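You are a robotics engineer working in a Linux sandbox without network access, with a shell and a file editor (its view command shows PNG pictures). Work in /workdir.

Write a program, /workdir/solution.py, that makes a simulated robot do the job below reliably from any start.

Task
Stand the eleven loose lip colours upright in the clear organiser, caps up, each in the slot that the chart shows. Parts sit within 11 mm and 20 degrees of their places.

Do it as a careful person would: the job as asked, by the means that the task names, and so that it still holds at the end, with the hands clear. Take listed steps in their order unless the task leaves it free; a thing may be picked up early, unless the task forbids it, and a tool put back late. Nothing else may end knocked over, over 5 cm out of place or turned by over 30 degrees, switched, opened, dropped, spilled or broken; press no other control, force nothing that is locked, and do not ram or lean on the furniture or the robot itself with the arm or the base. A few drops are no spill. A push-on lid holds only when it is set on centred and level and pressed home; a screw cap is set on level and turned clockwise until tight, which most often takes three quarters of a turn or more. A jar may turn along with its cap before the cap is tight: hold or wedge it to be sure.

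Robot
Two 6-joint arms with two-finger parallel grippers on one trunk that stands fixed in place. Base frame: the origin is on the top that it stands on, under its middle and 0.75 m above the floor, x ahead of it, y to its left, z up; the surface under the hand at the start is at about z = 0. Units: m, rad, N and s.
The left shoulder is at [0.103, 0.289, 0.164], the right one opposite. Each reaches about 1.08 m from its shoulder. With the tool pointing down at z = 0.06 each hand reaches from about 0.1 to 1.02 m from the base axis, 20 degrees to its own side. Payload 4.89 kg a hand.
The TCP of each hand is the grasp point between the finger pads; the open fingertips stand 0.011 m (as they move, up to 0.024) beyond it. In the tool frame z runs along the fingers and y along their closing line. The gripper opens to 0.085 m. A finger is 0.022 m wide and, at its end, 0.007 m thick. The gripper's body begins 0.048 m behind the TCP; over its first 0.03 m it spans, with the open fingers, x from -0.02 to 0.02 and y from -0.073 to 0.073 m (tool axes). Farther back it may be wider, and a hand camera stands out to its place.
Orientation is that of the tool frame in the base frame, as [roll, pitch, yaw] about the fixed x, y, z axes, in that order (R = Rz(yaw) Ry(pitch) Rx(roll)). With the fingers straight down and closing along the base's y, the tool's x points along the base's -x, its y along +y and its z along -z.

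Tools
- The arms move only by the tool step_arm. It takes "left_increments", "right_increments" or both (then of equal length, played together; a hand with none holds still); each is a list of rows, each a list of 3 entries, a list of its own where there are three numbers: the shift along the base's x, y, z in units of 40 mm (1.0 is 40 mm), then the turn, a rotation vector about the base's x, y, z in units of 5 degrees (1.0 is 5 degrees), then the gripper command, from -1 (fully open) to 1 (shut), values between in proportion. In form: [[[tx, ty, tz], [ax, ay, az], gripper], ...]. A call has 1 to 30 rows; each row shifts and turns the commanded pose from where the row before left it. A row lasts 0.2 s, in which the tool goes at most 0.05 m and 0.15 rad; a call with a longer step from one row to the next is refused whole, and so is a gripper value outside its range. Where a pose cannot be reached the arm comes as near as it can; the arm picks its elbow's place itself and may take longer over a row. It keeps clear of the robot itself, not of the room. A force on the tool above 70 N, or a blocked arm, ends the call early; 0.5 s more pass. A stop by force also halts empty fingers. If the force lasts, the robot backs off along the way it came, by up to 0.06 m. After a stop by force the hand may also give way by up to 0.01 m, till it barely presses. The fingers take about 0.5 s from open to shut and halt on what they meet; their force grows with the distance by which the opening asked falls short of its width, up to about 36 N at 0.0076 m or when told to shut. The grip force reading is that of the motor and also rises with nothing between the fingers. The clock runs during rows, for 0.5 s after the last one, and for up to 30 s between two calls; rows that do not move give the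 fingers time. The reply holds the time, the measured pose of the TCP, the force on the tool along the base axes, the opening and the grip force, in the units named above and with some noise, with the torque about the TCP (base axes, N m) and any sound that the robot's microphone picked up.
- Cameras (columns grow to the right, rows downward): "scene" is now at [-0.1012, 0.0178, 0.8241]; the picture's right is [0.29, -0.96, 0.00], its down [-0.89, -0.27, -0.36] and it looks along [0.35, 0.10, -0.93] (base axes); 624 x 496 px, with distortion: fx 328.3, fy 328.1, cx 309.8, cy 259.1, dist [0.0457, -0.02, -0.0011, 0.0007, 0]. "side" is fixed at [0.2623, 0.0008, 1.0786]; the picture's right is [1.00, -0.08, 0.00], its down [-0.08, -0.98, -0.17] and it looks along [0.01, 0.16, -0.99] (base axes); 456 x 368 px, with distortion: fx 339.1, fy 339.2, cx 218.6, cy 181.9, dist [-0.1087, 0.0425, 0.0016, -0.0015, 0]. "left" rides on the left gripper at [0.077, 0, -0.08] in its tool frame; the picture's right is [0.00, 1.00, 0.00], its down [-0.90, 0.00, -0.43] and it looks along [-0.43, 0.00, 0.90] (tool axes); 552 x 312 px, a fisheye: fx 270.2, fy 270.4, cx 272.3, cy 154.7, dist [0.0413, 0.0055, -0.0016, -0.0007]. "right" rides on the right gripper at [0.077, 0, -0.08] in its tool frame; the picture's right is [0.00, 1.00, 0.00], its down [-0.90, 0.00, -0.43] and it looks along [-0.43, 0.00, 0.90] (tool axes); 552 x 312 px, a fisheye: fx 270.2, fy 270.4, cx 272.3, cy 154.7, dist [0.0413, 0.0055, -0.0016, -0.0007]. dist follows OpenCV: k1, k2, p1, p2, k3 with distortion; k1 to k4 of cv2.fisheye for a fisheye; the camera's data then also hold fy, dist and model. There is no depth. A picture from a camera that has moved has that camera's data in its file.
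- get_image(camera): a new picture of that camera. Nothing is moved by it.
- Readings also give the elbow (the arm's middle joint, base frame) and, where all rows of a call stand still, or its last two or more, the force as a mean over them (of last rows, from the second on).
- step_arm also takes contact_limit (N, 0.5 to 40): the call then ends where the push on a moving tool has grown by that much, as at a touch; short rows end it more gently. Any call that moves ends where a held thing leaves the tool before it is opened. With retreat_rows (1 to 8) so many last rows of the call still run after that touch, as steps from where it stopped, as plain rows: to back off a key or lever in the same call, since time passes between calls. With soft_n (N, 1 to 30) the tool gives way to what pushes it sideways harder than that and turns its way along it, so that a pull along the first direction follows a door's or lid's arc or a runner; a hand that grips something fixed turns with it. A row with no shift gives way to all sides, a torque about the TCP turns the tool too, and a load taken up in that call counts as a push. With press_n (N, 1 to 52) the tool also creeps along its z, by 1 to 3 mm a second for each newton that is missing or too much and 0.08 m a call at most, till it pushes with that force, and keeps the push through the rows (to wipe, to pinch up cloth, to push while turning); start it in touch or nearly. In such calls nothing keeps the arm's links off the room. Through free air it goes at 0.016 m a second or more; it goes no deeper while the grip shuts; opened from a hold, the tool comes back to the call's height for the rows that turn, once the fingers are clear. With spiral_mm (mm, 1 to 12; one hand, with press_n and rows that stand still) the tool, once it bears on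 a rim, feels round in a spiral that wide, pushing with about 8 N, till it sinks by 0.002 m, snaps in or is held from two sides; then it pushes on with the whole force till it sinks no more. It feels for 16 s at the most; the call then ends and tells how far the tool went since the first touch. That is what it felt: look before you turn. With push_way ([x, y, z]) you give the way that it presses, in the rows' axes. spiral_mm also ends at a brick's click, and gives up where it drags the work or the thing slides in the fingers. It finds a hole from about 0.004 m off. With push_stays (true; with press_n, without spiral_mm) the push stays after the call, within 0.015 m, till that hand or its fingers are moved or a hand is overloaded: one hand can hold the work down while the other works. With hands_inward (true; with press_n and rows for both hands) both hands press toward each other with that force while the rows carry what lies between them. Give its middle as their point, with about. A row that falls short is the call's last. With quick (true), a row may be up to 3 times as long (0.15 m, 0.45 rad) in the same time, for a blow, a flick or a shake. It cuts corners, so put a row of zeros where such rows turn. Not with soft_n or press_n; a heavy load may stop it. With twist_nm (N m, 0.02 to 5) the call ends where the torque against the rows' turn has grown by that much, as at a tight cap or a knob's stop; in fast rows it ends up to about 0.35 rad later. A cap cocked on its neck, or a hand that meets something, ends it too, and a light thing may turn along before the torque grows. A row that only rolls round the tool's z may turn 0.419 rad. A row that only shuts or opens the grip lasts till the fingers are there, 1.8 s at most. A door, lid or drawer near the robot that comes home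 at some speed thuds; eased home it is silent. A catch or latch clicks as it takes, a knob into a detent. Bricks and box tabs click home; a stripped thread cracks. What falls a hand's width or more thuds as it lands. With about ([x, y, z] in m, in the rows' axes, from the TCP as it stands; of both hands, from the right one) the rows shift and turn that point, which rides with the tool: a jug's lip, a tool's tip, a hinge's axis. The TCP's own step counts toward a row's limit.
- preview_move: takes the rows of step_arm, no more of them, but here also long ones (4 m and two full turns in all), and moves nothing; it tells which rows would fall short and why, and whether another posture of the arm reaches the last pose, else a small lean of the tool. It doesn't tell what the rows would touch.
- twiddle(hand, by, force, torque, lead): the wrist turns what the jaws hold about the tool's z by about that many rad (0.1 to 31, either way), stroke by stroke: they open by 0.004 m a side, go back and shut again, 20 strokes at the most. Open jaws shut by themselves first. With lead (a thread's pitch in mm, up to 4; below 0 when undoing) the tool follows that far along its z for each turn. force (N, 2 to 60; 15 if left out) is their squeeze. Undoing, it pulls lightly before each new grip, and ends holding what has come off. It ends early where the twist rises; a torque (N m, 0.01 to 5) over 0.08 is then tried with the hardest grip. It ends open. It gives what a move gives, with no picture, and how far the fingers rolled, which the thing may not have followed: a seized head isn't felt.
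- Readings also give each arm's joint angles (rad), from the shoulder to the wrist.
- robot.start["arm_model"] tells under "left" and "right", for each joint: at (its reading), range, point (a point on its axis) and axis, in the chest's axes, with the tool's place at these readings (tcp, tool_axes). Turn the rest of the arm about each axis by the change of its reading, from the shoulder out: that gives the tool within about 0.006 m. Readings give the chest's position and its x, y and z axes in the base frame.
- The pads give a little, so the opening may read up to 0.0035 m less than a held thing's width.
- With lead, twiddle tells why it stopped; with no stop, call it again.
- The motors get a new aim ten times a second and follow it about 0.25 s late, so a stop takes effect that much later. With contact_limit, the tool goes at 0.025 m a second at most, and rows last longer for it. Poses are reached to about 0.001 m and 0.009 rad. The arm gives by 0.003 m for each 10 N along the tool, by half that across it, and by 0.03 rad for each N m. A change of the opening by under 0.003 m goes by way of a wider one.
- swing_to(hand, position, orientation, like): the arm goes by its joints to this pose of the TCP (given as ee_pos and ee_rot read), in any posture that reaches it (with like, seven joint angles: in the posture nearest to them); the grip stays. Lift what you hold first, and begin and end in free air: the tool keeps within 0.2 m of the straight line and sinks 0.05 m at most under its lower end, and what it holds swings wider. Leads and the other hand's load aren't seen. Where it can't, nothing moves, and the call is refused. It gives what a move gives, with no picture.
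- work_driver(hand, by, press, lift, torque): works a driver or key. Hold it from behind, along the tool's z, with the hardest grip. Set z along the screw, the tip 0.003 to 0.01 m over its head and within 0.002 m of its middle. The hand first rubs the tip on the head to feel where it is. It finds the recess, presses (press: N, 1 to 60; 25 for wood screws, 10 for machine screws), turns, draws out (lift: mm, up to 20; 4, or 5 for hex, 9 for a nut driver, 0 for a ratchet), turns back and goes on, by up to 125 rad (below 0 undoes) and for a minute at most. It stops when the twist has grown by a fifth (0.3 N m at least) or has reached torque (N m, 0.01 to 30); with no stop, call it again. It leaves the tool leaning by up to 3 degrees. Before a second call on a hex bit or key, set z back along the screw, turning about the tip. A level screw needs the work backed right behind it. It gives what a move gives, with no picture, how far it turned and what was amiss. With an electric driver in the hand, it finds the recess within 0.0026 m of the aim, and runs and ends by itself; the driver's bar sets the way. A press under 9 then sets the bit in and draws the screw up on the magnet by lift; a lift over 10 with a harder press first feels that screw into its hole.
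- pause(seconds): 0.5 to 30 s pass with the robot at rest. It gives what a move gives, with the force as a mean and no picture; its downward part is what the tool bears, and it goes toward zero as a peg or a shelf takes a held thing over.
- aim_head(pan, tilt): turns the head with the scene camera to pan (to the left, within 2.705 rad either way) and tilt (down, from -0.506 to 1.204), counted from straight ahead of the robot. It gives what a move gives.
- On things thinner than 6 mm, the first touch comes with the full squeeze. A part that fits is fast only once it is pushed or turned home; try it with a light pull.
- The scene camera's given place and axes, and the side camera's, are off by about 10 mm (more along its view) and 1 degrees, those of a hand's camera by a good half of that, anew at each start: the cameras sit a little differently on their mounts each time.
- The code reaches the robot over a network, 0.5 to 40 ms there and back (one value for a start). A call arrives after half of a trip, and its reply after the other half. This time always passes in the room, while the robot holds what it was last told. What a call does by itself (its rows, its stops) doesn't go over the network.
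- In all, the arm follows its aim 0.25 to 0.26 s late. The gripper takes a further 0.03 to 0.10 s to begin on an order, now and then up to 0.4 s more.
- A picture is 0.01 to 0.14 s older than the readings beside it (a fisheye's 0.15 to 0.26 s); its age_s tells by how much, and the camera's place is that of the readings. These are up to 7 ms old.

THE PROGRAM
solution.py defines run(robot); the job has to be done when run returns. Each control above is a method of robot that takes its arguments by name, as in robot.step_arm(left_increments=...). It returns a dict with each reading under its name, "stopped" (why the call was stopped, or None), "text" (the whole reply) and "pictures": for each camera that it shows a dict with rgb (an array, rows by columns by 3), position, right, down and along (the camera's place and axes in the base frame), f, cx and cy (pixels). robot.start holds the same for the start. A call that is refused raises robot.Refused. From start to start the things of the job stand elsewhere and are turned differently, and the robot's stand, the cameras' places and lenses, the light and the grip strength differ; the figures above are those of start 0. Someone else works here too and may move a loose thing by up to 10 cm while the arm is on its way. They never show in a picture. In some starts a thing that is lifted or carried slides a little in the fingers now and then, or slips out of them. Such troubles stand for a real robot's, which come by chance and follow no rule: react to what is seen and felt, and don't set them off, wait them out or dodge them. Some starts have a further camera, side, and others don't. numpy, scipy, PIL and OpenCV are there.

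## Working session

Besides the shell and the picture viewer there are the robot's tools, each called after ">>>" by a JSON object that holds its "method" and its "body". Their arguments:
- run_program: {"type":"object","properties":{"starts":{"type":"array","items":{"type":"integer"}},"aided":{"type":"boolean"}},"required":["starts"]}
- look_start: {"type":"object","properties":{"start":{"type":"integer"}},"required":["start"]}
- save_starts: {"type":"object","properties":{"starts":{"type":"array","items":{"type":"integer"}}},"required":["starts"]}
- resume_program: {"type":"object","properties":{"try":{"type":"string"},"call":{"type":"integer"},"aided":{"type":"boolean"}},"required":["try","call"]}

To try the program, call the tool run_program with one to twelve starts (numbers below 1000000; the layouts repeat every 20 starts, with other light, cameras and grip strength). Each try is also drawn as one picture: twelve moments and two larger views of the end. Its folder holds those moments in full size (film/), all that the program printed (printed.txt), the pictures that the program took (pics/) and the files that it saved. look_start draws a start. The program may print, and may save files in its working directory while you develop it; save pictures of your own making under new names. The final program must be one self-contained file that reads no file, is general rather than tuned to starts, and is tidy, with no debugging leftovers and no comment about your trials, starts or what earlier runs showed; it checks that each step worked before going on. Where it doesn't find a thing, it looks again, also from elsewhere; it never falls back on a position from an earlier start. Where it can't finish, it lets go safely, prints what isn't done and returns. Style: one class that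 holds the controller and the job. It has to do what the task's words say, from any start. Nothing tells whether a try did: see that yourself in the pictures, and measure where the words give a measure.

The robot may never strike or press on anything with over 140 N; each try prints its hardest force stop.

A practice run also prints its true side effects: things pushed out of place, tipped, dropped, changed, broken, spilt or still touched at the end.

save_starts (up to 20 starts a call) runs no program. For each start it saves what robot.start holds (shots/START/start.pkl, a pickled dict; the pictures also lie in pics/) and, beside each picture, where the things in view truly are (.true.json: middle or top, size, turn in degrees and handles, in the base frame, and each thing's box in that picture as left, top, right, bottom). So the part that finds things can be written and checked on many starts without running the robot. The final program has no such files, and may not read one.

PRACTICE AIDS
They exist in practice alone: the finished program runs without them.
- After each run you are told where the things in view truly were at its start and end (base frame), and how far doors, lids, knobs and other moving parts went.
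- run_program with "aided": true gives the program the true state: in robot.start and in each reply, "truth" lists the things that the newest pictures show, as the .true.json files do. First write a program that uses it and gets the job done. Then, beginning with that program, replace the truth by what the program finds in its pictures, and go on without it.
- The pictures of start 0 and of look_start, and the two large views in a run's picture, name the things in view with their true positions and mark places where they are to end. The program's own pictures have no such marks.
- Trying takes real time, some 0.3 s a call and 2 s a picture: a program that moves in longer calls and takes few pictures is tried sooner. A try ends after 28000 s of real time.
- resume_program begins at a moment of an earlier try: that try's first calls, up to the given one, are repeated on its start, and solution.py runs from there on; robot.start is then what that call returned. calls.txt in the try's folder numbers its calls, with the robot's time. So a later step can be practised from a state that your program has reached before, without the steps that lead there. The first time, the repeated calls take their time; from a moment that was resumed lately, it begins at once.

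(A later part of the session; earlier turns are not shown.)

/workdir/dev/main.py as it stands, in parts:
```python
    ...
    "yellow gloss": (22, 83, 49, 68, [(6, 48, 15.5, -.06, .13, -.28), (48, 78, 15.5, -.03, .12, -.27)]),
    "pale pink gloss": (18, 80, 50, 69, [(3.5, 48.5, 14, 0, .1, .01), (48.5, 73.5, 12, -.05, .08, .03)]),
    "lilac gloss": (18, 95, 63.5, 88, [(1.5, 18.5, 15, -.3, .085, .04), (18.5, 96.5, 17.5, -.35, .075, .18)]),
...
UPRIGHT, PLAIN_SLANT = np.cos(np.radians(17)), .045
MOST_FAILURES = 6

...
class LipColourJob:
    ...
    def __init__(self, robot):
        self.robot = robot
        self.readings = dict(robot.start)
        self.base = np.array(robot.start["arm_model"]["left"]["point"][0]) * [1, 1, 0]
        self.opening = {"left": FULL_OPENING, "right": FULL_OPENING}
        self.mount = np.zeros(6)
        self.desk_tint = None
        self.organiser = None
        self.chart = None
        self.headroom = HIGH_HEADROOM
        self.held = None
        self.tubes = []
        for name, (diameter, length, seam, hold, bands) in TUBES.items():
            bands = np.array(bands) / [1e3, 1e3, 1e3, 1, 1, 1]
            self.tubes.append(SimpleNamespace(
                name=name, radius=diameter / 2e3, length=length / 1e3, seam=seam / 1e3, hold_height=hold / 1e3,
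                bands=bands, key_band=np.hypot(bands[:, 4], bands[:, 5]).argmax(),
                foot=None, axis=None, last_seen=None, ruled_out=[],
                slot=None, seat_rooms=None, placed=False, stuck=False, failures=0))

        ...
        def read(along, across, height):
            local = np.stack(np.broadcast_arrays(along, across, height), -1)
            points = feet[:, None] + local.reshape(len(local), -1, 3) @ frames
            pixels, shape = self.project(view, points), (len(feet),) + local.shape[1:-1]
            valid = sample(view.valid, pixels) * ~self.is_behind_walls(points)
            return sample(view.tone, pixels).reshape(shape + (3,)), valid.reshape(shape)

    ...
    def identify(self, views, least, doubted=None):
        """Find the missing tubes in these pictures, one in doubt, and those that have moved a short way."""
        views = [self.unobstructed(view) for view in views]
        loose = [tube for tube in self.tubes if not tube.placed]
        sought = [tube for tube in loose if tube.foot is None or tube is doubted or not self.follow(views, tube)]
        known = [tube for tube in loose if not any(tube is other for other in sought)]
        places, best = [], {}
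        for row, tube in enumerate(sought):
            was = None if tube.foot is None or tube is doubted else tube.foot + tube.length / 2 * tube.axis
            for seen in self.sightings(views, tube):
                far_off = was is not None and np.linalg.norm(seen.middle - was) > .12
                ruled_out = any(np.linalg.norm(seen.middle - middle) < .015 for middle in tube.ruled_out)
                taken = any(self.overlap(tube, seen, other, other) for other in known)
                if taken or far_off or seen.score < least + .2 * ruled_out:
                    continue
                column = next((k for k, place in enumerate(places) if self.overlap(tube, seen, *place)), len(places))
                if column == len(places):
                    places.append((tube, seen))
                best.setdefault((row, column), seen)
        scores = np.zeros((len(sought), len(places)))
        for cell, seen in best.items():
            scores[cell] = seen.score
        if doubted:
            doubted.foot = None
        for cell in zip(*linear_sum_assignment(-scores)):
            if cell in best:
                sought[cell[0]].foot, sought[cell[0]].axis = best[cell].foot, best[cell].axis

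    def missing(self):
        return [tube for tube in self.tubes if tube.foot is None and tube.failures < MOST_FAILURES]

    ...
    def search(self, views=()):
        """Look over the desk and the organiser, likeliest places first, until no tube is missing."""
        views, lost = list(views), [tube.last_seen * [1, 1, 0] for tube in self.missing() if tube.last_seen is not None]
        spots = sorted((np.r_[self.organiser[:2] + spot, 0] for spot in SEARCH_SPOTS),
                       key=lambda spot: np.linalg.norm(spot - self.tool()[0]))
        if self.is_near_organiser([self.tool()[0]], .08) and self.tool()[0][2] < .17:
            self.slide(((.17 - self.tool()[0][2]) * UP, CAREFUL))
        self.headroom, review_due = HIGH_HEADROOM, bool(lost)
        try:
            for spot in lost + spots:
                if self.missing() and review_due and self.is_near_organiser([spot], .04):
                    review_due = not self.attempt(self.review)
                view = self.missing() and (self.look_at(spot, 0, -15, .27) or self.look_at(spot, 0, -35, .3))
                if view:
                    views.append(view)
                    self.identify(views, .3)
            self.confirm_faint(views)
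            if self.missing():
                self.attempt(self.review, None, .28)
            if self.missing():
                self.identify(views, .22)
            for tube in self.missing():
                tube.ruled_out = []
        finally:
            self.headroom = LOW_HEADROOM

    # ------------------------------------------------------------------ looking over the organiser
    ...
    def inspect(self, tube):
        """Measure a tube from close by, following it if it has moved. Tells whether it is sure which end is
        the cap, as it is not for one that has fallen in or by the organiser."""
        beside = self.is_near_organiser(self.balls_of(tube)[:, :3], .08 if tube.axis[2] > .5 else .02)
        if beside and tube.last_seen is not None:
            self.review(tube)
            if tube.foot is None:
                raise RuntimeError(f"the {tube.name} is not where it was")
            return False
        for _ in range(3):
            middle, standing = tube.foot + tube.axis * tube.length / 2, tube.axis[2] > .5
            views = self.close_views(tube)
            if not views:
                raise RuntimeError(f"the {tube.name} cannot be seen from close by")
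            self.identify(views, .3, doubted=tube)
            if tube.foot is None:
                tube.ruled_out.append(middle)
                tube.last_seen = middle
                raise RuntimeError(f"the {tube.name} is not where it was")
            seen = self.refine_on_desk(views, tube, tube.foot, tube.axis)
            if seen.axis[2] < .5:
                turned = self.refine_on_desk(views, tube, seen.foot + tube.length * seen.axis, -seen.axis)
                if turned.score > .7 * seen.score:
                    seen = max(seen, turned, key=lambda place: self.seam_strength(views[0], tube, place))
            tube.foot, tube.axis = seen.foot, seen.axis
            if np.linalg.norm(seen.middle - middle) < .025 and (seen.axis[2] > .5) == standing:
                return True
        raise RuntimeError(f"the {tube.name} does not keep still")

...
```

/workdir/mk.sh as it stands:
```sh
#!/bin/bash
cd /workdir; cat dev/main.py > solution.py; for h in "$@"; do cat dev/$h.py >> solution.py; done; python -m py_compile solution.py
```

```bash
cd /workdir && python - <<'EOF'
p='dev/main.py'; s=open(p).read()
def sub(a,b):
    global s
    assert s.count(a)==1,(a,s.count(a)); s=s.replace(a,b)
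sub("[(3.5, 48.5, 14, 0, .1, .01), (48.5, 73.5, 12, -.05, .08, .03)]","[(3.5, 48.5, 14, 0, .09, .01), (48.5, 73.5, 12, -.05, .07, .03)]")
sub("MOST_FAILURES = 6","MOST_FAILURES = 9")
sub("ruled_out = any(np.linalg.norm(seen.middle - middle) < .015 for middle in tube.ruled_out)",
    "ruled_out = sum(np.linalg.norm(seen.middle - middle) < .015 for middle in tube.misses) > 1")
sub("""            if self.missing():
                self.identify(views, .22)
            for tube in self.missing():
                tube.ruled_out = []
""","""            for tube in self.missing():
                tube.misses = []
            if self.missing():
                self.identify(views, .22)
""")
sub("""            self.identify(views, .3, doubted=tube)
            if tube.foot is None:
                tube.ruled_out.append(middle)""","""            self.identify(views, .3 - .01 * tube.failures, doubted=tube)
            if tube.foot is None:
                tube.misses.append(middle)""")
sub("last_seen=None, ruled_out=[],","last_seen=None, misses=[],")
open(p,'w').write(s)
EOF
grep -n "ruled_out\|misses\|failures" dev/main.py; cp dev/main.py dev/v14.py; ./mk.sh; diff solution.py dev/main.py && python -c "import solution" && awk 'length>120' solution.py; diff dev/v13.py solution.py; python tmp/p223.py | grep -v others | cut -c1-40
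```

```text
170:                foot=None, axis=None, last_seen=None, misses=[],
171:                slot=None, seat_rooms=None, placed=False, stuck=False, failures=0))
877:                ruled_out = sum(np.linalg.norm(seen.middle - middle) < .015 for middle in tube.misses) > 1
879:                if taken or far_off or seen.score < least + .2 * ruled_out:
895:        return [tube for tube in self.tubes if tube.foot is None and tube.failures < MOST_FAILURES]
926:                tube.misses = []
1105:                needed = least if tube.foot is None else min(.22 + .05 * tube.failures, least)
1143:            self.identify(views, .3 - .01 * tube.failures, doubted=tube)
1145:                tube.misses.append(middle)
1332:        if not (stranded and tube.failures < 3 and self.grips_without(tube, near)):
1395:            if other.failures < 3 and self.take(other, self.any_grips(other)):
1396:                other.failures += 1
1406:        waiting = {k for k, tube in enumerate(self.tubes) if not tube.placed and tube.failures < MOST_FAILURES}
1427:            return cost(k, placed) + tube.stuck * (tube.failures - 1) - 2 * ready - urgent * (tube.failures < 3) * 25
1460:        for misses in range(3 if self.held.tube.failures < 3 else 7):
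1470:                return not misses
1510:        if tube.failures < 2 and (slid or self.hangs_askew(view)):
1614:                    tube.failures += tube.stuck
32c32
<     "pale pink gloss": (18, 80, 50, 69, [(3.5, 48.5, 14, 0, .1, .01), (48.5, 73.5, 12, -.05, .08, .03)]),
---
>     "pale pink gloss": (18, 80, 50, 69, [(3.5, 48.5, 14, 0, .09, .01), (48.5, 73.5, 12, -.05, .07, .03)]),
105c105
< MOST_FAILURES = 6
---
> MOST_FAILURES = 9
170c170
<                 foot=None, axis=None, last_seen=None, ruled_out=[],
---
>                 foot=None, axis=None, last_seen=None, misses=[],
877c877
<                 ruled_out = any(np.linalg.norm(seen.middle - middle) < .015 for middle in tube.ruled_out)
---
>                 ruled_out = sum(np.linalg.norm(seen.middle - middle) < .015 for middle in tube.misses) > 1
924a925,926
>             for tube in self.missing():
>                 tube.misses = []
927,928d928
<             for tube in self.missing():
<                 tube.ruled_out = []
1143c1143
<             self.identify(views, .3, doubted=tube)
---
>             self.identify(views, .3 - .01 * tube.failures, doubted=tube)
1145c1145
<                 tube.ruled_out.append(middle)
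---
>                 tube.misses.append(middle)
152 0.327 [ 0.167 -0.156  0.009] [(array
157 0.439 [ 0.164 -0.157  0.009] [(array
222 0.406 [ 0.166 -0.157  0.009] [(array
270 0.425 [ 0.165 -0.16   0.009] [(array
274 0.421 [ 0.165 -0.157  0.009] [(array
337 0.427 [ 0.167 -0.16   0.009] [(array
525 0.273 [ 0.165 -0.16   0.009] [(array
595 0.458 [ 0.165 -0.16   0.009] [(array
599 0.472 [ 0.165 -0.157  0.009] [(array
660 0.518 [ 0.165 -0.16   0.009] [(array
689 0.625 [ 0.165 -0.16   0.009] [(array
729 0.543 [ 0.165 -0.16   0.009] [(array
```

>>> {"method": "run_program", "body": {"starts": [223,232,233,234,235,236,237,238,239,240,241,243]}}

```text
start 223: the program ran to its end; ended at 691 s after 531 calls; force stops 0; side effects: none; picture: runs/049_start223/film.png
truly, at the start (base frame, m): slim nude lip gloss middle [0.195, -0.116, 0.007], turned -90.0 degrees; coral lip gloss middle [0.214, -0.21, 0.007], turned -92.0 degrees; spare mauve lip gloss middle [0.195, 0.076, 0.008], turned -90.0 degrees; rose lip gloss middle [0.185, 0.172, 0.007], turned -91.0 degrees; grey lip gloss middle [0.228, 0.038, 0.008], turned -93.0 degrees; lilac lip gloss middle [0.186, -0.245, 0.008], turned -88.0 degrees; black lipstick middle [0.127, -0.024, 0.014], turned -34.0 degrees; blush pink lip gloss middle [0.173, -0.162, 0.009], turned -94.0 degrees; yellow lip gloss middle [0.188, 0.238, 0.011], turned -94.0 degrees; spare cherry lip gloss middle [0.228, -0.076, 0.008], turned -108.0 degrees; red and white lipstick middle [0.27, 0.16, 0.015], turned 95.0 degrees; grey-blue click pen button middle [0.548, 0.327, 0.168], slid to -0.0 (shut 0.0, open 0.005); white and lime pen button middle [0.564, 0.313, 0.166], slid to -0.0 (shut 0.0, open 0.005); mint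 pen cap middle [0.516, 0.321, 0.13], turned -59.0 degrees; gold pen cap middle [0.568, 0.296, 0.148], turned -59.0 degrees; green-capped pen cap middle [0.502, 0.292, 0.123], turned -59.0 degrees
truly, at the end (base frame, m): slim nude lip gloss middle [0.323, -0.051, 0.05], turned 70.0 degrees; coral lip gloss middle [0.324, -0.079, 0.042], turned 90.0 degrees; spare mauve lip gloss middle [0.326, -0.103, 0.045], turned 131.0 degrees; rose lip gloss middle [0.324, -0.128, 0.043], turned 99.0 degrees; grey lip gloss middle [0.325, -0.154, 0.03], turned 130.0 degrees; lilac lip gloss middle [0.325, -0.179, 0.044], turned 113.0 degrees; black lipstick middle [0.298, -0.051, 0.017], turned -54.0 degrees; blush pink lip gloss middle [0.299, -0.077, 0.033], turned 31.0 degrees; yellow lip gloss middle [0.299, -0.103, 0.032], turned 65.0 degrees; spare cherry lip gloss middle [0.3, -0.154, 0.04], turned 74.0 degrees; red and white lipstick middle [0.299, -0.18, 0.018], turned 60.0 degrees; slim nude lip gloss wand middle [0.323, -0.051, 0.079], turned 70.0 degrees; beige square lip gloss wand middle [0.377, -0.05, 0.103], turned -90.0 degrees; plum lip gloss wand middle [0.377, -0.072, 0.103], turned -90.0 degrees; square dusty pink lip gloss wand middle [0.351, -0.051, 0.079], turned -90.0 degrees; dark teal lip gloss wand middle [0.377, -0.097, 0.103], turned -90.0 degrees
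truly, parts that move: grey-blue click pen button slides from 0 (shut) to 5 (open) mm: -0 at the start, -0 to -0 on the way, -0 at the end; white and lime pen button slides from 0 (shut) to 5 (open) mm: -0 at the start, -0 to -0 on the way, -0 at the end
Trouble: the rose gloss left the fingers
Trouble: the lilac gloss left the fingers
All eleven stand in their slots.

start 232: the program ran to its end; ended at 653 s after 484 calls; force stops 0; side effects: none; picture: runs/049_start232/film.png
truly, at the start (base frame, m): slim nude lip gloss middle [0.269, -0.112, 0.007], turned -90.0 degrees; coral lip gloss middle [0.24, -0.209, 0.007], turned -94.0 degrees; spare mauve lip gloss middle [0.254, 0.072, 0.008], turned -92.0 degrees; rose lip gloss middle [0.242, 0.154, 0.007], turned -99.0 degrees; grey lip gloss middle [0.285, 0.024, 0.008], turned -100.0 degrees; lilac lip gloss middle [0.238, -0.252, 0.008], turned -78.0 degrees; black lipstick middle [0.281, -0.024, 0.014], turned -29.0 degrees; blush pink lip gloss middle [0.245, -0.148, 0.009], turned -90.0 degrees; yellow lip gloss middle [0.222, 0.224, 0.011], turned -76.0 degrees; spare cherry lip gloss middle [0.255, -0.071, 0.008], turned -85.0 degrees; red and white lipstick middle [0.315, 0.201, 0.015], turned 179.0 degrees; pink rosette lip gloss wand middle [0.427, -0.124, 0.102], turned -90.0 degrees; dark teal lip gloss wand middle [0.427, -0.097, 0.103], turned -90.0 degrees; grey-blue click pen button middle [0.598, 0.327, 0.168], slid to -0.0 (shut 0.0, open 0.005); plum lip gloss wand middle [0.427, -0.072, 0.103], turned -90.0 degrees; white and lime pen button middle [0.614, 0.313, 0.166], slid to -0.0 (shut 0.0, open 0.005)
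truly, at the end (base frame, m): slim nude lip gloss middle [0.375, -0.049, 0.05], turned 68.0 degrees; coral lip gloss middle [0.374, -0.076, 0.042], turned 91.0 degrees; spare mauve lip gloss middle [0.376, -0.103, 0.045], turned 126.0 degrees; rose lip gloss middle [0.376, -0.129, 0.043], turned 134.0 degrees; grey lip gloss middle [0.375, -0.154, 0.03], turned 126.0 degrees; lilac lip gloss middle [0.376, -0.18, 0.044], turned 136.0 degrees; black lipstick middle [0.35, -0.05, 0.017], turned -94.0 degrees; blush pink lip gloss middle [0.347, -0.077, 0.033], turned 25.0 degrees; yellow lip gloss middle [0.348, -0.103, 0.032], turned 72.0 degrees; spare cherry lip gloss middle [0.35, -0.155, 0.04], turned 73.0 degrees; red and white lipstick middle [0.351, -0.18, 0.018], turned 129.0 degrees; slim nude lip gloss wand middle [0.375, -0.049, 0.079], turned 68.0 degrees; beige square lip gloss wand middle [0.426, -0.05, 0.103], turned -90.0 degrees; plum lip gloss wand middle [0.427, -0.072, 0.103], turned -90.0 degrees; square dusty pink lip gloss wand middle [0.4, -0.051, 0.079], turned -90.0 degrees; dark teal lip gloss wand middle [0.427, -0.097, 0.103], turned -90.0 degrees
truly, parts that move: grey-blue click pen button slides from 0 (shut) to 5 (open) mm: -0 at the start, -0 to -0 on the way, -0 at the end; white and lime pen button slides from 0 (shut) to 5 (open) mm: -0 at the start, -0 to -0 on the way, -0 at the end
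All eleven stand in their slots.

start 233: the program ran to its end; ended at 684 s after 509 calls; force stops 0; side effects: none; picture: runs/049_start233/film.png
truly, at the start (base frame, m): slim nude lip gloss middle [0.245, -0.166, 0.007], turned -90.0 degrees; coral lip gloss middle [0.248, -0.249, 0.007], turned -93.0 degrees; spare mauve lip gloss middle [0.231, 0.041, 0.008], turned -80.0 degrees; rose lip gloss middle [0.252, 0.103, 0.007], turned -100.0 degrees; grey lip gloss middle [0.245, -0.024, 0.008], turned -104.0 degrees; lilac lip gloss middle [0.231, -0.31, 0.008], turned -93.0 degrees; black lipstick middle [0.311, -0.05, 0.014], turned -167.0 degrees; blush pink lip gloss middle [0.23, -0.207, 0.009], turned -98.0 degrees; yellow lip gloss middle [0.237, 0.161, 0.011], turned -91.0 degrees; spare cherry lip gloss middle [0.239, -0.114, 0.008], turned -111.0 degrees; red and white lipstick middle [0.399, 0.129, 0.015], turned -137.0 degrees; white and lime pen button middle [0.614, 0.263, 0.166], slid to -0.0 (shut 0.0, open 0.005); gold pen cap middle [0.618, 0.246, 0.148], turned -59.0 degrees; lilac highlighter pen cap middle [0.57, 0.215, 0.123], turned -58.0 degrees; black gel pen cap middle [0.615, 0.23, 0.138], turned -59.0 degrees; green-capped pen cap middle [0.552, 0.242, 0.123], turned -59.0 degrees
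truly, at the end (base frame, m): slim nude lip gloss middle [0.375, -0.1, 0.05], turned 65.0 degrees; coral lip gloss middle [0.375, -0.127, 0.042], turned 89.0 degrees; spare mauve lip gloss middle [0.378, -0.155, 0.045], turned 123.0 degrees; rose lip gloss middle [0.373, -0.178, 0.043], turned 136.0 degrees; grey lip gloss middle [0.377, -0.206, 0.03], turned 125.0 degrees; lilac lip gloss middle [0.375, -0.23, 0.044], turned 135.0 degrees; black lipstick middle [0.348, -0.1, 0.017], turned 128.0 degrees; blush pink lip gloss middle [0.349, -0.126, 0.033], turned 22.0 degrees; yellow lip gloss middle [0.348, -0.153, 0.032], turned 72.0 degrees; spare cherry lip gloss middle [0.35, -0.206, 0.04], turned 77.0 degrees; red and white lipstick middle [0.35, -0.231, 0.018], turned -156.0 degrees; slim nude lip gloss wand middle [0.375, -0.1, 0.079], turned 65.0 degrees; beige square lip gloss wand middle [0.426, -0.1, 0.103], turned -90.0 degrees; plum lip gloss wand middle [0.426, -0.122, 0.103], turned -90.0 degrees; square dusty pink lip gloss wand middle [0.4, -0.101, 0.079], turned -90.0 degrees; dark teal lip gloss wand middle [0.427, -0.147, 0.103], turned -90.0 degrees
truly, parts that move: white and lime pen button slides from 0 (shut) to 5 (open) mm: -0 at the start, -0 to -0 on the way, -0 at the end
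Trouble: the pale pink gloss has swung in the fingers
All eleven stand in their slots.

start 234: the program ran to its end; ended at 676 s after 492 calls; force stops 0; side effects: none; picture: runs/049_start234/film.png
truly, at the start (base frame, m): slim nude lip gloss middle [0.19, -0.171, 0.007], turned -93.0 degrees; coral lip gloss middle [0.22, -0.251, 0.007], turned -89.0 degrees; spare mauve lip gloss middle [0.182, 0.037, 0.008], turned -84.0 degrees; rose lip gloss middle [0.181, 0.11, 0.007], turned -88.0 degrees; grey lip gloss middle [0.219, -0.008, 0.008], turned -82.0 degrees; lilac lip gloss middle [0.173, -0.322, 0.008], turned -107.0 degrees; black lipstick middle [0.258, -0.053, 0.014], turned 77.0 degrees; blush pink lip gloss middle [0.178, -0.209, 0.009], turned -95.0 degrees; yellow lip gloss middle [0.171, 0.182, 0.011], turned -84.0 degrees; spare cherry lip gloss middle [0.218, -0.116, 0.008], turned -88.0 degrees; red and white lipstick middle [0.27, 0.097, 0.015], turned -16.0 degrees; brick-red lip gloss wand middle [0.378, -0.23, 0.095], turned -90.0 degrees; lilac highlighter pen cap middle [0.52, 0.215, 0.123], turned -58.0 degrees; grey-blue click pen button middle [0.548, 0.276, 0.168], slid to -0.0 (shut 0.0, open 0.005); pink rosette lip gloss wand middle [0.377, -0.174, 0.102], turned -90.0 degrees; white and lime pen button middle [0.564, 0.263, 0.166], slid to -0.0 (shut 0.0, open 0.005)
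truly, at the end (base frame, m): slim nude lip gloss middle [0.324, -0.099, 0.05], turned 68.0 degrees; coral lip gloss middle [0.325, -0.128, 0.042], turned 89.0 degrees; spare mauve lip gloss middle [0.325, -0.152, 0.045], turned 126.0 degrees; rose lip gloss middle [0.324, -0.178, 0.043], turned 137.0 degrees; grey lip gloss middle [0.325, -0.204, 0.03], turned 124.0 degrees; lilac lip gloss middle [0.327, -0.23, 0.044], turned 147.0 degrees; black lipstick middle [0.298, -0.1, 0.017], turned 32.0 degrees; blush pink lip gloss middle [0.301, -0.125, 0.033], turned 27.0 degrees; yellow lip gloss middle [0.299, -0.152, 0.032], turned 61.0 degrees; spare cherry lip gloss middle [0.299, -0.206, 0.04], turned 76.0 degrees; red and white lipstick middle [0.3, -0.232, 0.018], turned -36.0 degrees; slim nude lip gloss wand middle [0.324, -0.099, 0.079], turned 68.0 degrees; beige square lip gloss wand middle [0.376, -0.101, 0.103], turned -90.0 degrees; plum lip gloss wand middle [0.377, -0.123, 0.103], turned -90.0 degrees; square dusty pink lip gloss wand middle [0.35, -0.101, 0.079], turned -90.0 degrees; dark teal lip gloss wand middle [0.377, -0.148, 0.103], turned -90.0 degrees
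truly, parts that move: grey-blue click pen button slides from 0 (shut) to 5 (open) mm: -0 at the start, -0 to -0 on the way, -0 at the end; white and lime pen button slides from 0 (shut) to 5 (open) mm: -0 at the start, -0 to -0 on the way, -0 at the end
Trouble: the fingers did not get hold of the coral gloss
All eleven stand in their slots.

start 235: the program ran to its end; ended at 669 s after 493 calls; force stops 0; side effects: none; picture: runs/049_start235/film.png
truly, at the start (base frame, m): slim nude lip gloss middle [0.243, -0.124, 0.007], turned -98.0 degrees; coral lip gloss middle [0.269, -0.211, 0.007], turned -97.0 degrees; spare mauve lip gloss middle [0.244, 0.081, 0.008], turned -89.0 degrees; rose lip gloss middle [0.229, 0.173, 0.007], turned -91.0 degrees; grey lip gloss middle [0.235, 0.037, 0.008], turned -82.0 degrees; lilac lip gloss middle [0.228, -0.258, 0.008], turned -81.0 degrees; black lipstick middle [0.31, -0.001, 0.014], turned 56.0 degrees; blush pink lip gloss middle [0.249, -0.165, 0.009], turned -82.0 degrees; yellow lip gloss middle [0.232, 0.225, 0.011], turned -92.0 degrees; spare cherry lip gloss middle [0.231, -0.073, 0.008], turned -84.0 degrees; red and white lipstick middle [0.318, 0.095, 0.015], turned 154.0 degrees; grey-blue click pen button middle [0.598, 0.327, 0.168], slid to -0.0 (shut 0.0, open 0.005); white and lime pen button middle [0.614, 0.313, 0.166], slid to -0.0 (shut 0.0, open 0.005); mint pen cap middle [0.566, 0.321, 0.13], turned -59.0 degrees; pink rosette lip gloss wand middle [0.427, -0.124, 0.102], turned -90.0 degrees; brick-red lip gloss wand middle [0.428, -0.18, 0.095], turned -90.0 degrees
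truly, at the end (base frame, m): slim nude lip gloss middle [0.372, -0.05, 0.05], turned 66.0 degrees; coral lip gloss middle [0.374, -0.077, 0.042], turned 90.0 degrees; spare mauve lip gloss middle [0.375, -0.102, 0.045], turned 132.0 degrees; rose lip gloss middle [0.375, -0.129, 0.043], turned 137.0 degrees; grey lip gloss middle [0.376, -0.154, 0.03], turned 125.0 degrees; lilac lip gloss middle [0.376, -0.179, 0.044], turned 135.0 degrees; black lipstick middle [0.347, -0.049, 0.017], turned -8.0 degrees; blush pink lip gloss middle [0.35, -0.076, 0.033], turned 25.0 degrees; yellow lip gloss middle [0.348, -0.103, 0.032], turned 72.0 degrees; spare cherry lip gloss middle [0.349, -0.155, 0.04], turned 82.0 degrees; red and white lipstick middle [0.349, -0.18, 0.018], turned 134.0 degrees; slim nude lip gloss wand middle [0.372, -0.05, 0.079], turned 66.0 degrees; beige square lip gloss wand middle [0.426, -0.05, 0.103], turned -90.0 degrees; plum lip gloss wand middle [0.427, -0.072, 0.103], turned -90.0 degrees; square dusty pink lip gloss wand middle [0.401, -0.051, 0.079], turned -90.0 degrees; dark teal lip gloss wand middle [0.427, -0.097, 0.103], turned -90.0 degrees
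truly, parts that move: grey-blue click pen button slides from 0 (shut) to 5 (open) mm: -0 at the start, -0 to -0 on the way, -0 at the end; white and lime pen button slides from 0 (shut) to 5 (open) mm: -0 at the start, -0 to -0 on the way, -0 at the end
All eleven stand in their slots.

start 236: the program ran to its end; ended at 701 s after 520 calls; force stops 0; side effects: none; picture: runs/049_start236/film.png
truly, at the start (base frame, m): slim nude lip gloss middle [0.258, -0.124, 0.007], turned -96.0 degrees; coral lip gloss middle [0.28, -0.221, 0.007], turned -95.0 degrees; spare mauve lip gloss middle [0.243, 0.082, 0.008], turned -77.0 degrees; rose lip gloss middle [0.245, 0.172, 0.007], turned -90.0 degrees; grey lip gloss middle [0.236, 0.021, 0.008], turned -84.0 degrees; lilac lip gloss middle [0.272, -0.26, 0.008], turned -86.0 degrees; black lipstick middle [0.285, -0.027, 0.014], turned 107.0 degrees; blush pink lip gloss middle [0.276, -0.18, 0.009], turned -99.0 degrees; yellow lip gloss middle [0.242, 0.21, 0.011], turned -91.0 degrees; spare cherry lip gloss middle [0.271, -0.067, 0.008], turned -95.0 degrees; red and white lipstick middle [0.363, 0.251, 0.015], turned 66.0 degrees; grey-blue click pen button middle [0.598, 0.327, 0.168], slid to -0.0 (shut 0.0, open 0.005); dark teal lip gloss wand middle [0.427, -0.097, 0.103], turned -90.0 degrees; green-capped pen cap middle [0.552, 0.292, 0.123], turned -59.0 degrees; plum lip gloss wand middle [0.427, -0.072, 0.103], turned -90.0 degrees; white and lime pen button middle [0.614, 0.313, 0.166], slid to -0.0 (shut 0.0, open 0.005)
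truly, at the end (base frame, m): slim nude lip gloss middle [0.374, -0.048, 0.05], turned 69.0 degrees; coral lip gloss middle [0.374, -0.077, 0.042], turned 89.0 degrees; spare mauve lip gloss middle [0.376, -0.102, 0.045], turned 131.0 degrees; rose lip gloss middle [0.375, -0.129, 0.043], turned 135.0 degrees; grey lip gloss middle [0.376, -0.153, 0.03], turned 124.0 degrees; lilac lip gloss middle [0.377, -0.179, 0.044], turned -159.0 degrees; black lipstick middle [0.347, -0.05, 0.017], turned 42.0 degrees; blush pink lip gloss middle [0.35, -0.075, 0.033], turned 20.0 degrees; yellow lip gloss middle [0.348, -0.103, 0.032], turned 72.0 degrees; spare cherry lip gloss middle [0.35, -0.154, 0.04], turned 73.0 degrees; red and white lipstick middle [0.35, -0.182, 0.018], turned -2.0 degrees; slim nude lip gloss wand middle [0.374, -0.048, 0.079], turned 69.0 degrees; beige square lip gloss wand middle [0.426, -0.05, 0.103], turned -90.0 degrees; plum lip gloss wand middle [0.427, -0.072, 0.103], turned -90.0 degrees; square dusty pink lip gloss wand middle [0.4, -0.051, 0.079], turned -90.0 degrees; dark teal lip gloss wand middle [0.427, -0.097, 0.103], turned -90.0 degrees
truly, parts that move: grey-blue click pen button slides from 0 (shut) to 5 (open) mm: -0 at the start, -0 to -0 on the way, -0 at the end; white and lime pen button slides from 0 (shut) to 5 (open) mm: -0 at the start, -0 to -0 on the way, -0 at the end
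Trouble: the red and white lipstick left the fingers
Trouble: the lilac gloss left the fingers
All eleven stand in their slots.

start 237: the simulator could not run this start; take another

start 238: the program ran to its end; ended at 657 s after 481 calls; force stops 0; side effects: none; picture: runs/049_start238/film.png
truly, at the start (base frame, m): slim nude lip gloss middle [0.24, -0.118, 0.007], turned -88.0 degrees; coral lip gloss middle [0.232, -0.21, 0.007], turned -89.0 degrees; spare mauve lip gloss middle [0.237, 0.084, 0.008], turned -99.0 degrees; rose lip gloss middle [0.226, 0.171, 0.007], turned -104.0 degrees; grey lip gloss middle [0.304, 0.038, 0.008], turned -77.0 degrees; lilac lip gloss middle [0.261, -0.247, 0.008], turned -88.0 degrees; black lipstick middle [0.295, -0.024, 0.014], turned -29.0 degrees; blush pink lip gloss middle [0.241, -0.159, 0.009], turned -99.0 degrees; yellow lip gloss middle [0.23, 0.22, 0.011], turned -89.0 degrees; spare cherry lip gloss middle [0.274, -0.074, 0.008], turned -92.0 degrees; red and white lipstick middle [0.406, 0.231, 0.015], turned -122.0 degrees; plum lip gloss wand middle [0.427, -0.072, 0.103], turned -90.0 degrees; dark teal lip gloss wand middle [0.427, -0.097, 0.103], turned -90.0 degrees; beige square lip gloss wand middle [0.427, -0.05, 0.103], turned -90.0 degrees; pink rosette lip gloss wand middle [0.427, -0.124, 0.102], turned -90.0 degrees; grey-blue click pen button middle [0.598, 0.326, 0.168], slid to -0.0 (shut 0.0, open 0.005)
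truly, at the end (base frame, m): slim nude lip gloss middle [0.375, -0.049, 0.05], turned 64.0 degrees; coral lip gloss middle [0.375, -0.075, 0.042], turned 91.0 degrees; spare mauve lip gloss middle [0.374, -0.101, 0.045], turned 130.0 degrees; rose lip gloss middle [0.375, -0.128, 0.043], turned 117.0 degrees; grey lip gloss middle [0.375, -0.155, 0.03], turned 126.0 degrees; lilac lip gloss middle [0.377, -0.178, 0.044], turned 135.0 degrees; black lipstick middle [0.348, -0.049, 0.017], turned -94.0 degrees; blush pink lip gloss middle [0.35, -0.075, 0.033], turned 20.0 degrees; yellow lip gloss middle [0.349, -0.1, 0.032], turned 71.0 degrees; spare cherry lip gloss middle [0.349, -0.154, 0.04], turned 76.0 degrees; red and white lipstick middle [0.348, -0.179, 0.018], turned -173.0 degrees; slim nude lip gloss wand middle [0.375, -0.049, 0.079], turned 64.0 degrees; beige square lip gloss wand middle [0.427, -0.05, 0.103], turned -90.0 degrees; plum lip gloss wand middle [0.427, -0.072, 0.103], turned -90.0 degrees; square dusty pink lip gloss wand middle [0.401, -0.05, 0.079], turned -90.0 degrees; dark teal lip gloss wand middle [0.427, -0.097, 0.103], turned -90.0 degrees
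truly, parts that move: grey-blue click pen button slides from 0 (shut) to 5 (open) mm: -0 at the start, -0 to -0 on the way, -0 at the end; white and lime pen button slides from 0 (shut) to 5 (open) mm: -0 at the start, -0 to -0 on the way, -0 at the end; lamp head turns from -15 (shut) to 50 (open) degrees: -0.1 at the start, -0.1 to -0.1 on the way, -0.1 at the end
All eleven stand in their slots.

start 239: the program ran to its end; ended at 645 s after 478 calls; force stops 0; side effects: none; picture: runs/049_start239/film.png
truly, at the start (base frame, m): slim nude lip gloss middle [0.25, -0.162, 0.007], turned -96.0 degrees; coral lip gloss middle [0.276, -0.269, 0.007], turned -93.0 degrees; spare mauve lip gloss middle [0.254, 0.026, 0.008], turned -91.0 degrees; rose lip gloss middle [0.226, 0.107, 0.007], turned -78.0 degrees; grey lip gloss middle [0.271, -0.024, 0.008], turned -90.0 degrees; lilac lip gloss middle [0.269, -0.308, 0.008], turned -81.0 degrees; black lipstick middle [0.242, -0.06, 0.014], turned -70.0 degrees; blush pink lip gloss middle [0.228, -0.212, 0.009], turned -87.0 degrees; yellow lip gloss middle [0.237, 0.161, 0.011], turned -100.0 degrees; spare cherry lip gloss middle [0.265, -0.118, 0.008], turned -87.0 degrees; red and white lipstick middle [0.317, 0.186, 0.015], turned 30.0 degrees; lilac highlighter pen cap middle [0.57, 0.215, 0.123], turned -58.0 degrees; grey-capped pen cap middle [0.557, 0.226, 0.119], turned -59.0 degrees; green-capped pen cap middle [0.552, 0.242, 0.123], turned -59.0 degrees; pink rosette lip gloss wand middle [0.427, -0.174, 0.102], turned -90.0 degrees; lip colour chart middle [0.543, 0.009, 0.17], turned -84.0 degrees
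truly, at the end (base frame, m): slim nude lip gloss middle [0.375, -0.1, 0.05], turned 68.0 degrees; coral lip gloss middle [0.375, -0.125, 0.042], turned 91.0 degrees; spare mauve lip gloss middle [0.376, -0.152, 0.045], turned 130.0 degrees; rose lip gloss middle [0.375, -0.179, 0.043], turned 137.0 degrees; grey lip gloss middle [0.375, -0.203, 0.03], turned 130.0 degrees; lilac lip gloss middle [0.376, -0.229, 0.044], turned 135.0 degrees; black lipstick middle [0.35, -0.099, 0.017], turned -115.0 degrees; blush pink lip gloss middle [0.35, -0.126, 0.033], turned 20.0 degrees; yellow lip gloss middle [0.35, -0.151, 0.032], turned 73.0 degrees; spare cherry lip gloss middle [0.35, -0.204, 0.04], turned 74.0 degrees; red and white lipstick middle [0.35, -0.23, 0.018], turned -20.0 degrees; slim nude lip gloss wand middle [0.375, -0.1, 0.079], turned 68.0 degrees; beige square lip gloss wand middle [0.427, -0.1, 0.103], turned -90.0 degrees; plum lip gloss wand middle [0.427, -0.122, 0.103], turned -90.0 degrees; square dusty pink lip gloss wand middle [0.401, -0.1, 0.079], turned -90.0 degrees; dark teal lip gloss wand middle [0.427, -0.147, 0.103], turned -90.0 degrees
All eleven stand in their slots.

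start 240: the program ran to its end; ended at 673 s after 489 calls; force stops 0; side effects: none; picture: runs/049_start240/film.png
truly, at the start (base frame, m): slim nude lip gloss middle [0.263, -0.059, 0.007], turned -83.0 degrees; coral lip gloss middle [0.273, -0.154, 0.007], turned -78.0 degrees; spare mauve lip gloss middle [0.226, 0.137, 0.008], turned -103.0 degrees; rose lip gloss middle [0.243, 0.231, 0.007], turned -79.0 degrees; grey lip gloss middle [0.273, 0.089, 0.008], turned -81.0 degrees; lilac lip gloss middle [0.226, -0.218, 0.008], turned -109.0 degrees; black lipstick middle [0.215, 0.032, 0.014], turned 130.0 degrees; blush pink lip gloss middle [0.244, -0.101, 0.009], turned -89.0 degrees; yellow lip gloss middle [0.23, 0.285, 0.011], turned -98.0 degrees; spare cherry lip gloss middle [0.258, -0.014, 0.008], turned -83.0 degrees; red and white lipstick middle [0.336, 0.19, 0.015], turned -33.0 degrees; grey-blue click pen button middle [0.598, 0.376, 0.168], slid to -0.0 (shut 0.0, open 0.005); mint pen cap middle [0.566, 0.371, 0.13], turned -59.0 degrees; white and lime pen button middle [0.614, 0.363, 0.166], slid to -0.0 (shut 0.0, open 0.005); short black pen cap middle [0.581, 0.375, 0.123], turned -58.0 degrees; green-capped pen cap middle [0.552, 0.342, 0.123], turned -59.0 degrees
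truly, at the end (base frame, m): slim nude lip gloss middle [0.374, -0.001, 0.05], turned 71.0 degrees; coral lip gloss middle [0.374, -0.026, 0.042], turned 92.0 degrees; spare mauve lip gloss middle [0.375, -0.054, 0.045], turned 132.0 degrees; rose lip gloss middle [0.375, -0.079, 0.043], turned 138.0 degrees; grey lip gloss middle [0.375, -0.104, 0.03], turned 125.0 degrees; lilac lip gloss middle [0.377, -0.132, 0.044], turned 134.0 degrees; black lipstick middle [0.349, 0.0, 0.017], turned 71.0 degrees; blush pink lip gloss middle [0.35, -0.025, 0.033], turned 25.0 degrees; yellow lip gloss middle [0.349, -0.051, 0.032], turned 74.0 degrees; spare cherry lip gloss middle [0.35, -0.106, 0.04], turned 76.0 degrees; red and white lipstick middle [0.349, -0.131, 0.018], turned -84.0 degrees; slim nude lip gloss wand middle [0.374, -0.001, 0.079], turned 71.0 degrees; beige square lip gloss wand middle [0.427, 0.0, 0.103], turned -90.0 degrees; plum lip gloss wand middle [0.427, -0.022, 0.103], turned -90.0 degrees; square dusty pink lip gloss wand middle [0.401, 0.0, 0.079], turned -90.0 degrees; dark teal lip gloss wand middle [0.427, -0.047, 0.103], turned -90.0 degrees
truly, parts that move: grey-blue click pen button slides from 0 (shut) to 5 (open) mm: -0 at the start, -0 to -0 on the way, -0 at the end; white and lime pen button slides from 0 (shut) to 5 (open) mm: -0 at the start, -0 to -0 on the way, -0 at the end
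All eleven stand in their slots.

start 241: the program ran to its end; ended at 764 s after 574 calls; force stops 0; side effects: none; picture: runs/049_start241/film.png
truly, at the start (base frame, m): slim nude lip gloss middle [0.222, -0.071, 0.007], turned -90.0 degrees; coral lip gloss middle [0.205, -0.154, 0.007], turned -89.0 degrees; spare mauve lip gloss middle [0.219, 0.124, 0.008], turned -85.0 degrees; rose lip gloss middle [0.186, 0.223, 0.007], turned -106.0 degrees; grey lip gloss middle [0.265, 0.084, 0.008], turned -92.0 degrees; lilac lip gloss middle [0.225, -0.202, 0.008], turned -95.0 degrees; black lipstick middle [0.169, 0.028, 0.014], turned 179.0 degrees; blush pink lip gloss middle [0.232, -0.114, 0.009], turned -92.0 degrees; yellow lip gloss middle [0.173, 0.282, 0.011], turned -82.0 degrees; spare cherry lip gloss middle [0.192, -0.027, 0.008], turned -94.0 degrees; red and white lipstick middle [0.296, 0.16, 0.015], turned -29.0 degrees; grey-blue click pen button middle [0.548, 0.376, 0.168], slid to -0.0 (shut 0.0, open 0.005); green-capped pen cap middle [0.502, 0.342, 0.123], turned -59.0 degrees; mint pen cap middle [0.516, 0.371, 0.13], turned -59.0 degrees; white and lime pen button middle [0.564, 0.363, 0.166], slid to -0.0 (shut 0.0, open 0.005); grey-capped pen cap middle [0.507, 0.326, 0.119], turned -59.0 degrees
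truly, at the end (base frame, m): slim nude lip gloss middle [0.324, 0.002, 0.05], turned 68.0 degrees; coral lip gloss middle [0.324, -0.026, 0.042], turned 88.0 degrees; spare mauve lip gloss middle [0.324, -0.052, 0.045], turned 124.0 degrees; rose lip gloss middle [0.324, -0.078, 0.043], turned 144.0 degrees; grey lip gloss middle [0.325, -0.104, 0.03], turned 124.0 degrees; lilac lip gloss middle [0.326, -0.129, 0.044], turned 135.0 degrees; black lipstick middle [0.298, -0.001, 0.017], turned 128.0 degrees; blush pink lip gloss middle [0.297, -0.026, 0.033], turned 25.0 degrees; yellow lip gloss middle [0.299, -0.054, 0.032], turned 81.0 degrees; spare cherry lip gloss middle [0.3, -0.106, 0.04], turned 76.0 degrees; red and white lipstick middle [0.299, -0.132, 0.018], turned -32.0 degrees; slim nude lip gloss wand middle [0.324, 0.002, 0.079], turned 68.0 degrees; beige square lip gloss wand middle [0.376, -0.001, 0.103], turned -90.0 degrees; plum lip gloss wand middle [0.376, -0.023, 0.103], turned -90.0 degrees; square dusty pink lip gloss wand middle [0.35, -0.001, 0.079], turned -90.0 degrees; dark teal lip gloss wand middle [0.377, -0.048, 0.103], turned -90.0 degrees
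truly, parts that move: grey-blue click pen button slides from 0 (shut) to 5 (open) mm: -0 at the start, -0 to -0 on the way, -0 at the end; white and lime pen button slides from 0 (shut) to 5 (open) mm: -0 at the start, -0 to -0 on the way, -0 at the end
Trouble: the red and white lipstick has swung in the fingers
Trouble: the red and white lipstick has swung in the fingers
Trouble: the fingers did not get hold of the red and white lipstick
Trouble: the fingers did not get hold of the red and white lipstick
Trouble: the cherry gloss has swung in the fingers
All eleven stand in their slots.

start 243: the program ran to its end; ended at 673 s after 496 calls; force stops 0; side effects: none; picture: runs/049_start243/film.png
truly, at the start (base frame, m): slim nude lip gloss middle [0.195, -0.116, 0.007], turned -90.0 degrees; coral lip gloss middle [0.214, -0.21, 0.007], turned -92.0 degrees; spare mauve lip gloss middle [0.195, 0.076, 0.008], turned -90.0 degrees; rose lip gloss middle [0.185, 0.172, 0.007], turned -91.0 degrees; grey lip gloss middle [0.228, 0.038, 0.008], turned -93.0 degrees; lilac lip gloss middle [0.186, -0.245, 0.008], turned -88.0 degrees; black lipstick middle [0.127, -0.024, 0.014], turned -34.0 degrees; blush pink lip gloss middle [0.173, -0.162, 0.009], turned -94.0 degrees; yellow lip gloss middle [0.188, 0.238, 0.011], turned -94.0 degrees; spare cherry lip gloss middle [0.228, -0.076, 0.008], turned -108.0 degrees; red and white lipstick middle [0.27, 0.16, 0.015], turned 95.0 degrees; grey-blue click pen button middle [0.548, 0.327, 0.168], slid to -0.0 (shut 0.0, open 0.005); white and lime pen button middle [0.564, 0.313, 0.166], slid to -0.0 (shut 0.0, open 0.005); mint pen cap middle [0.516, 0.321, 0.13], turned -59.0 degrees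; green-capped pen cap middle [0.502, 0.292, 0.123], turned -59.0 degrees; gold pen cap middle [0.568, 0.296, 0.148], turned -59.0 degrees
truly, at the end (base frame, m): slim nude lip gloss middle [0.325, -0.049, 0.05], turned 71.0 degrees; coral lip gloss middle [0.324, -0.077, 0.042], turned 89.0 degrees; spare mauve lip gloss middle [0.325, -0.103, 0.045], turned 126.0 degrees; rose lip gloss middle [0.325, -0.129, 0.043], turned 138.0 degrees; grey lip gloss middle [0.325, -0.155, 0.03], turned 131.0 degrees; lilac lip gloss middle [0.326, -0.18, 0.044], turned 136.0 degrees; black lipstick middle [0.298, -0.05, 0.017], turned -49.0 degrees; blush pink lip gloss middle [0.299, -0.076, 0.033], turned 25.0 degrees; yellow lip gloss middle [0.298, -0.102, 0.032], turned 65.0 degrees; spare cherry lip gloss middle [0.299, -0.156, 0.04], turned 76.0 degrees; red and white lipstick middle [0.299, -0.179, 0.018], turned 60.0 degrees; slim nude lip gloss wand middle [0.325, -0.049, 0.079], turned 71.0 degrees; beige square lip gloss wand middle [0.377, -0.05, 0.103], turned -90.0 degrees; plum lip gloss wand middle [0.377, -0.072, 0.103], turned -90.0 degrees; square dusty pink lip gloss wand middle [0.351, -0.051, 0.079], turned -90.0 degrees; dark teal lip gloss wand middle [0.377, -0.097, 0.103], turned -90.0 degrees
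truly, parts that move: grey-blue click pen button slides from 0 (shut) to 5 (open) mm: -0 at the start, -0 to -0 on the way, -0 at the end; white and lime pen button slides from 0 (shut) to 5 (open) mm: -0 at the start, -0 to -0 on the way, -0 at the end
All eleven stand in their slots.
```

```bash
cd /workdir && ls runs/049_start237 2>&1 | head; cat tmp/fin.py; python tmp/fin.py 049
```

```text
ls: cannot access 'runs/049_start237': No such file or directory
import sys,glob
from PIL import Image,ImageDraw
run=sys.argv[1]; ds=sorted(glob.glob(f'runs/{run}_start*'))
W,H=400,290
M=Image.new('RGB',(W*4,H*((len(ds)+3)//4)))
for k,d in enumerate(ds):
    f=sorted(glob.glob(d+'/pics/*_left.png'),key=lambda f:int(f.split('/')[-1].split('_')[0]))[-3]
    im=Image.open(f).convert('RGB').rotate(180).crop((126,40,426,258)).resize((W,H),Image.LANCZOS)
    ImageDraw.Draw(im).text((4,4),d.split('start')[1],fill='blue'); M.paste(im,(k%4*W,k//4*H))
M.save(f'tmp/final_{run}.png')
```

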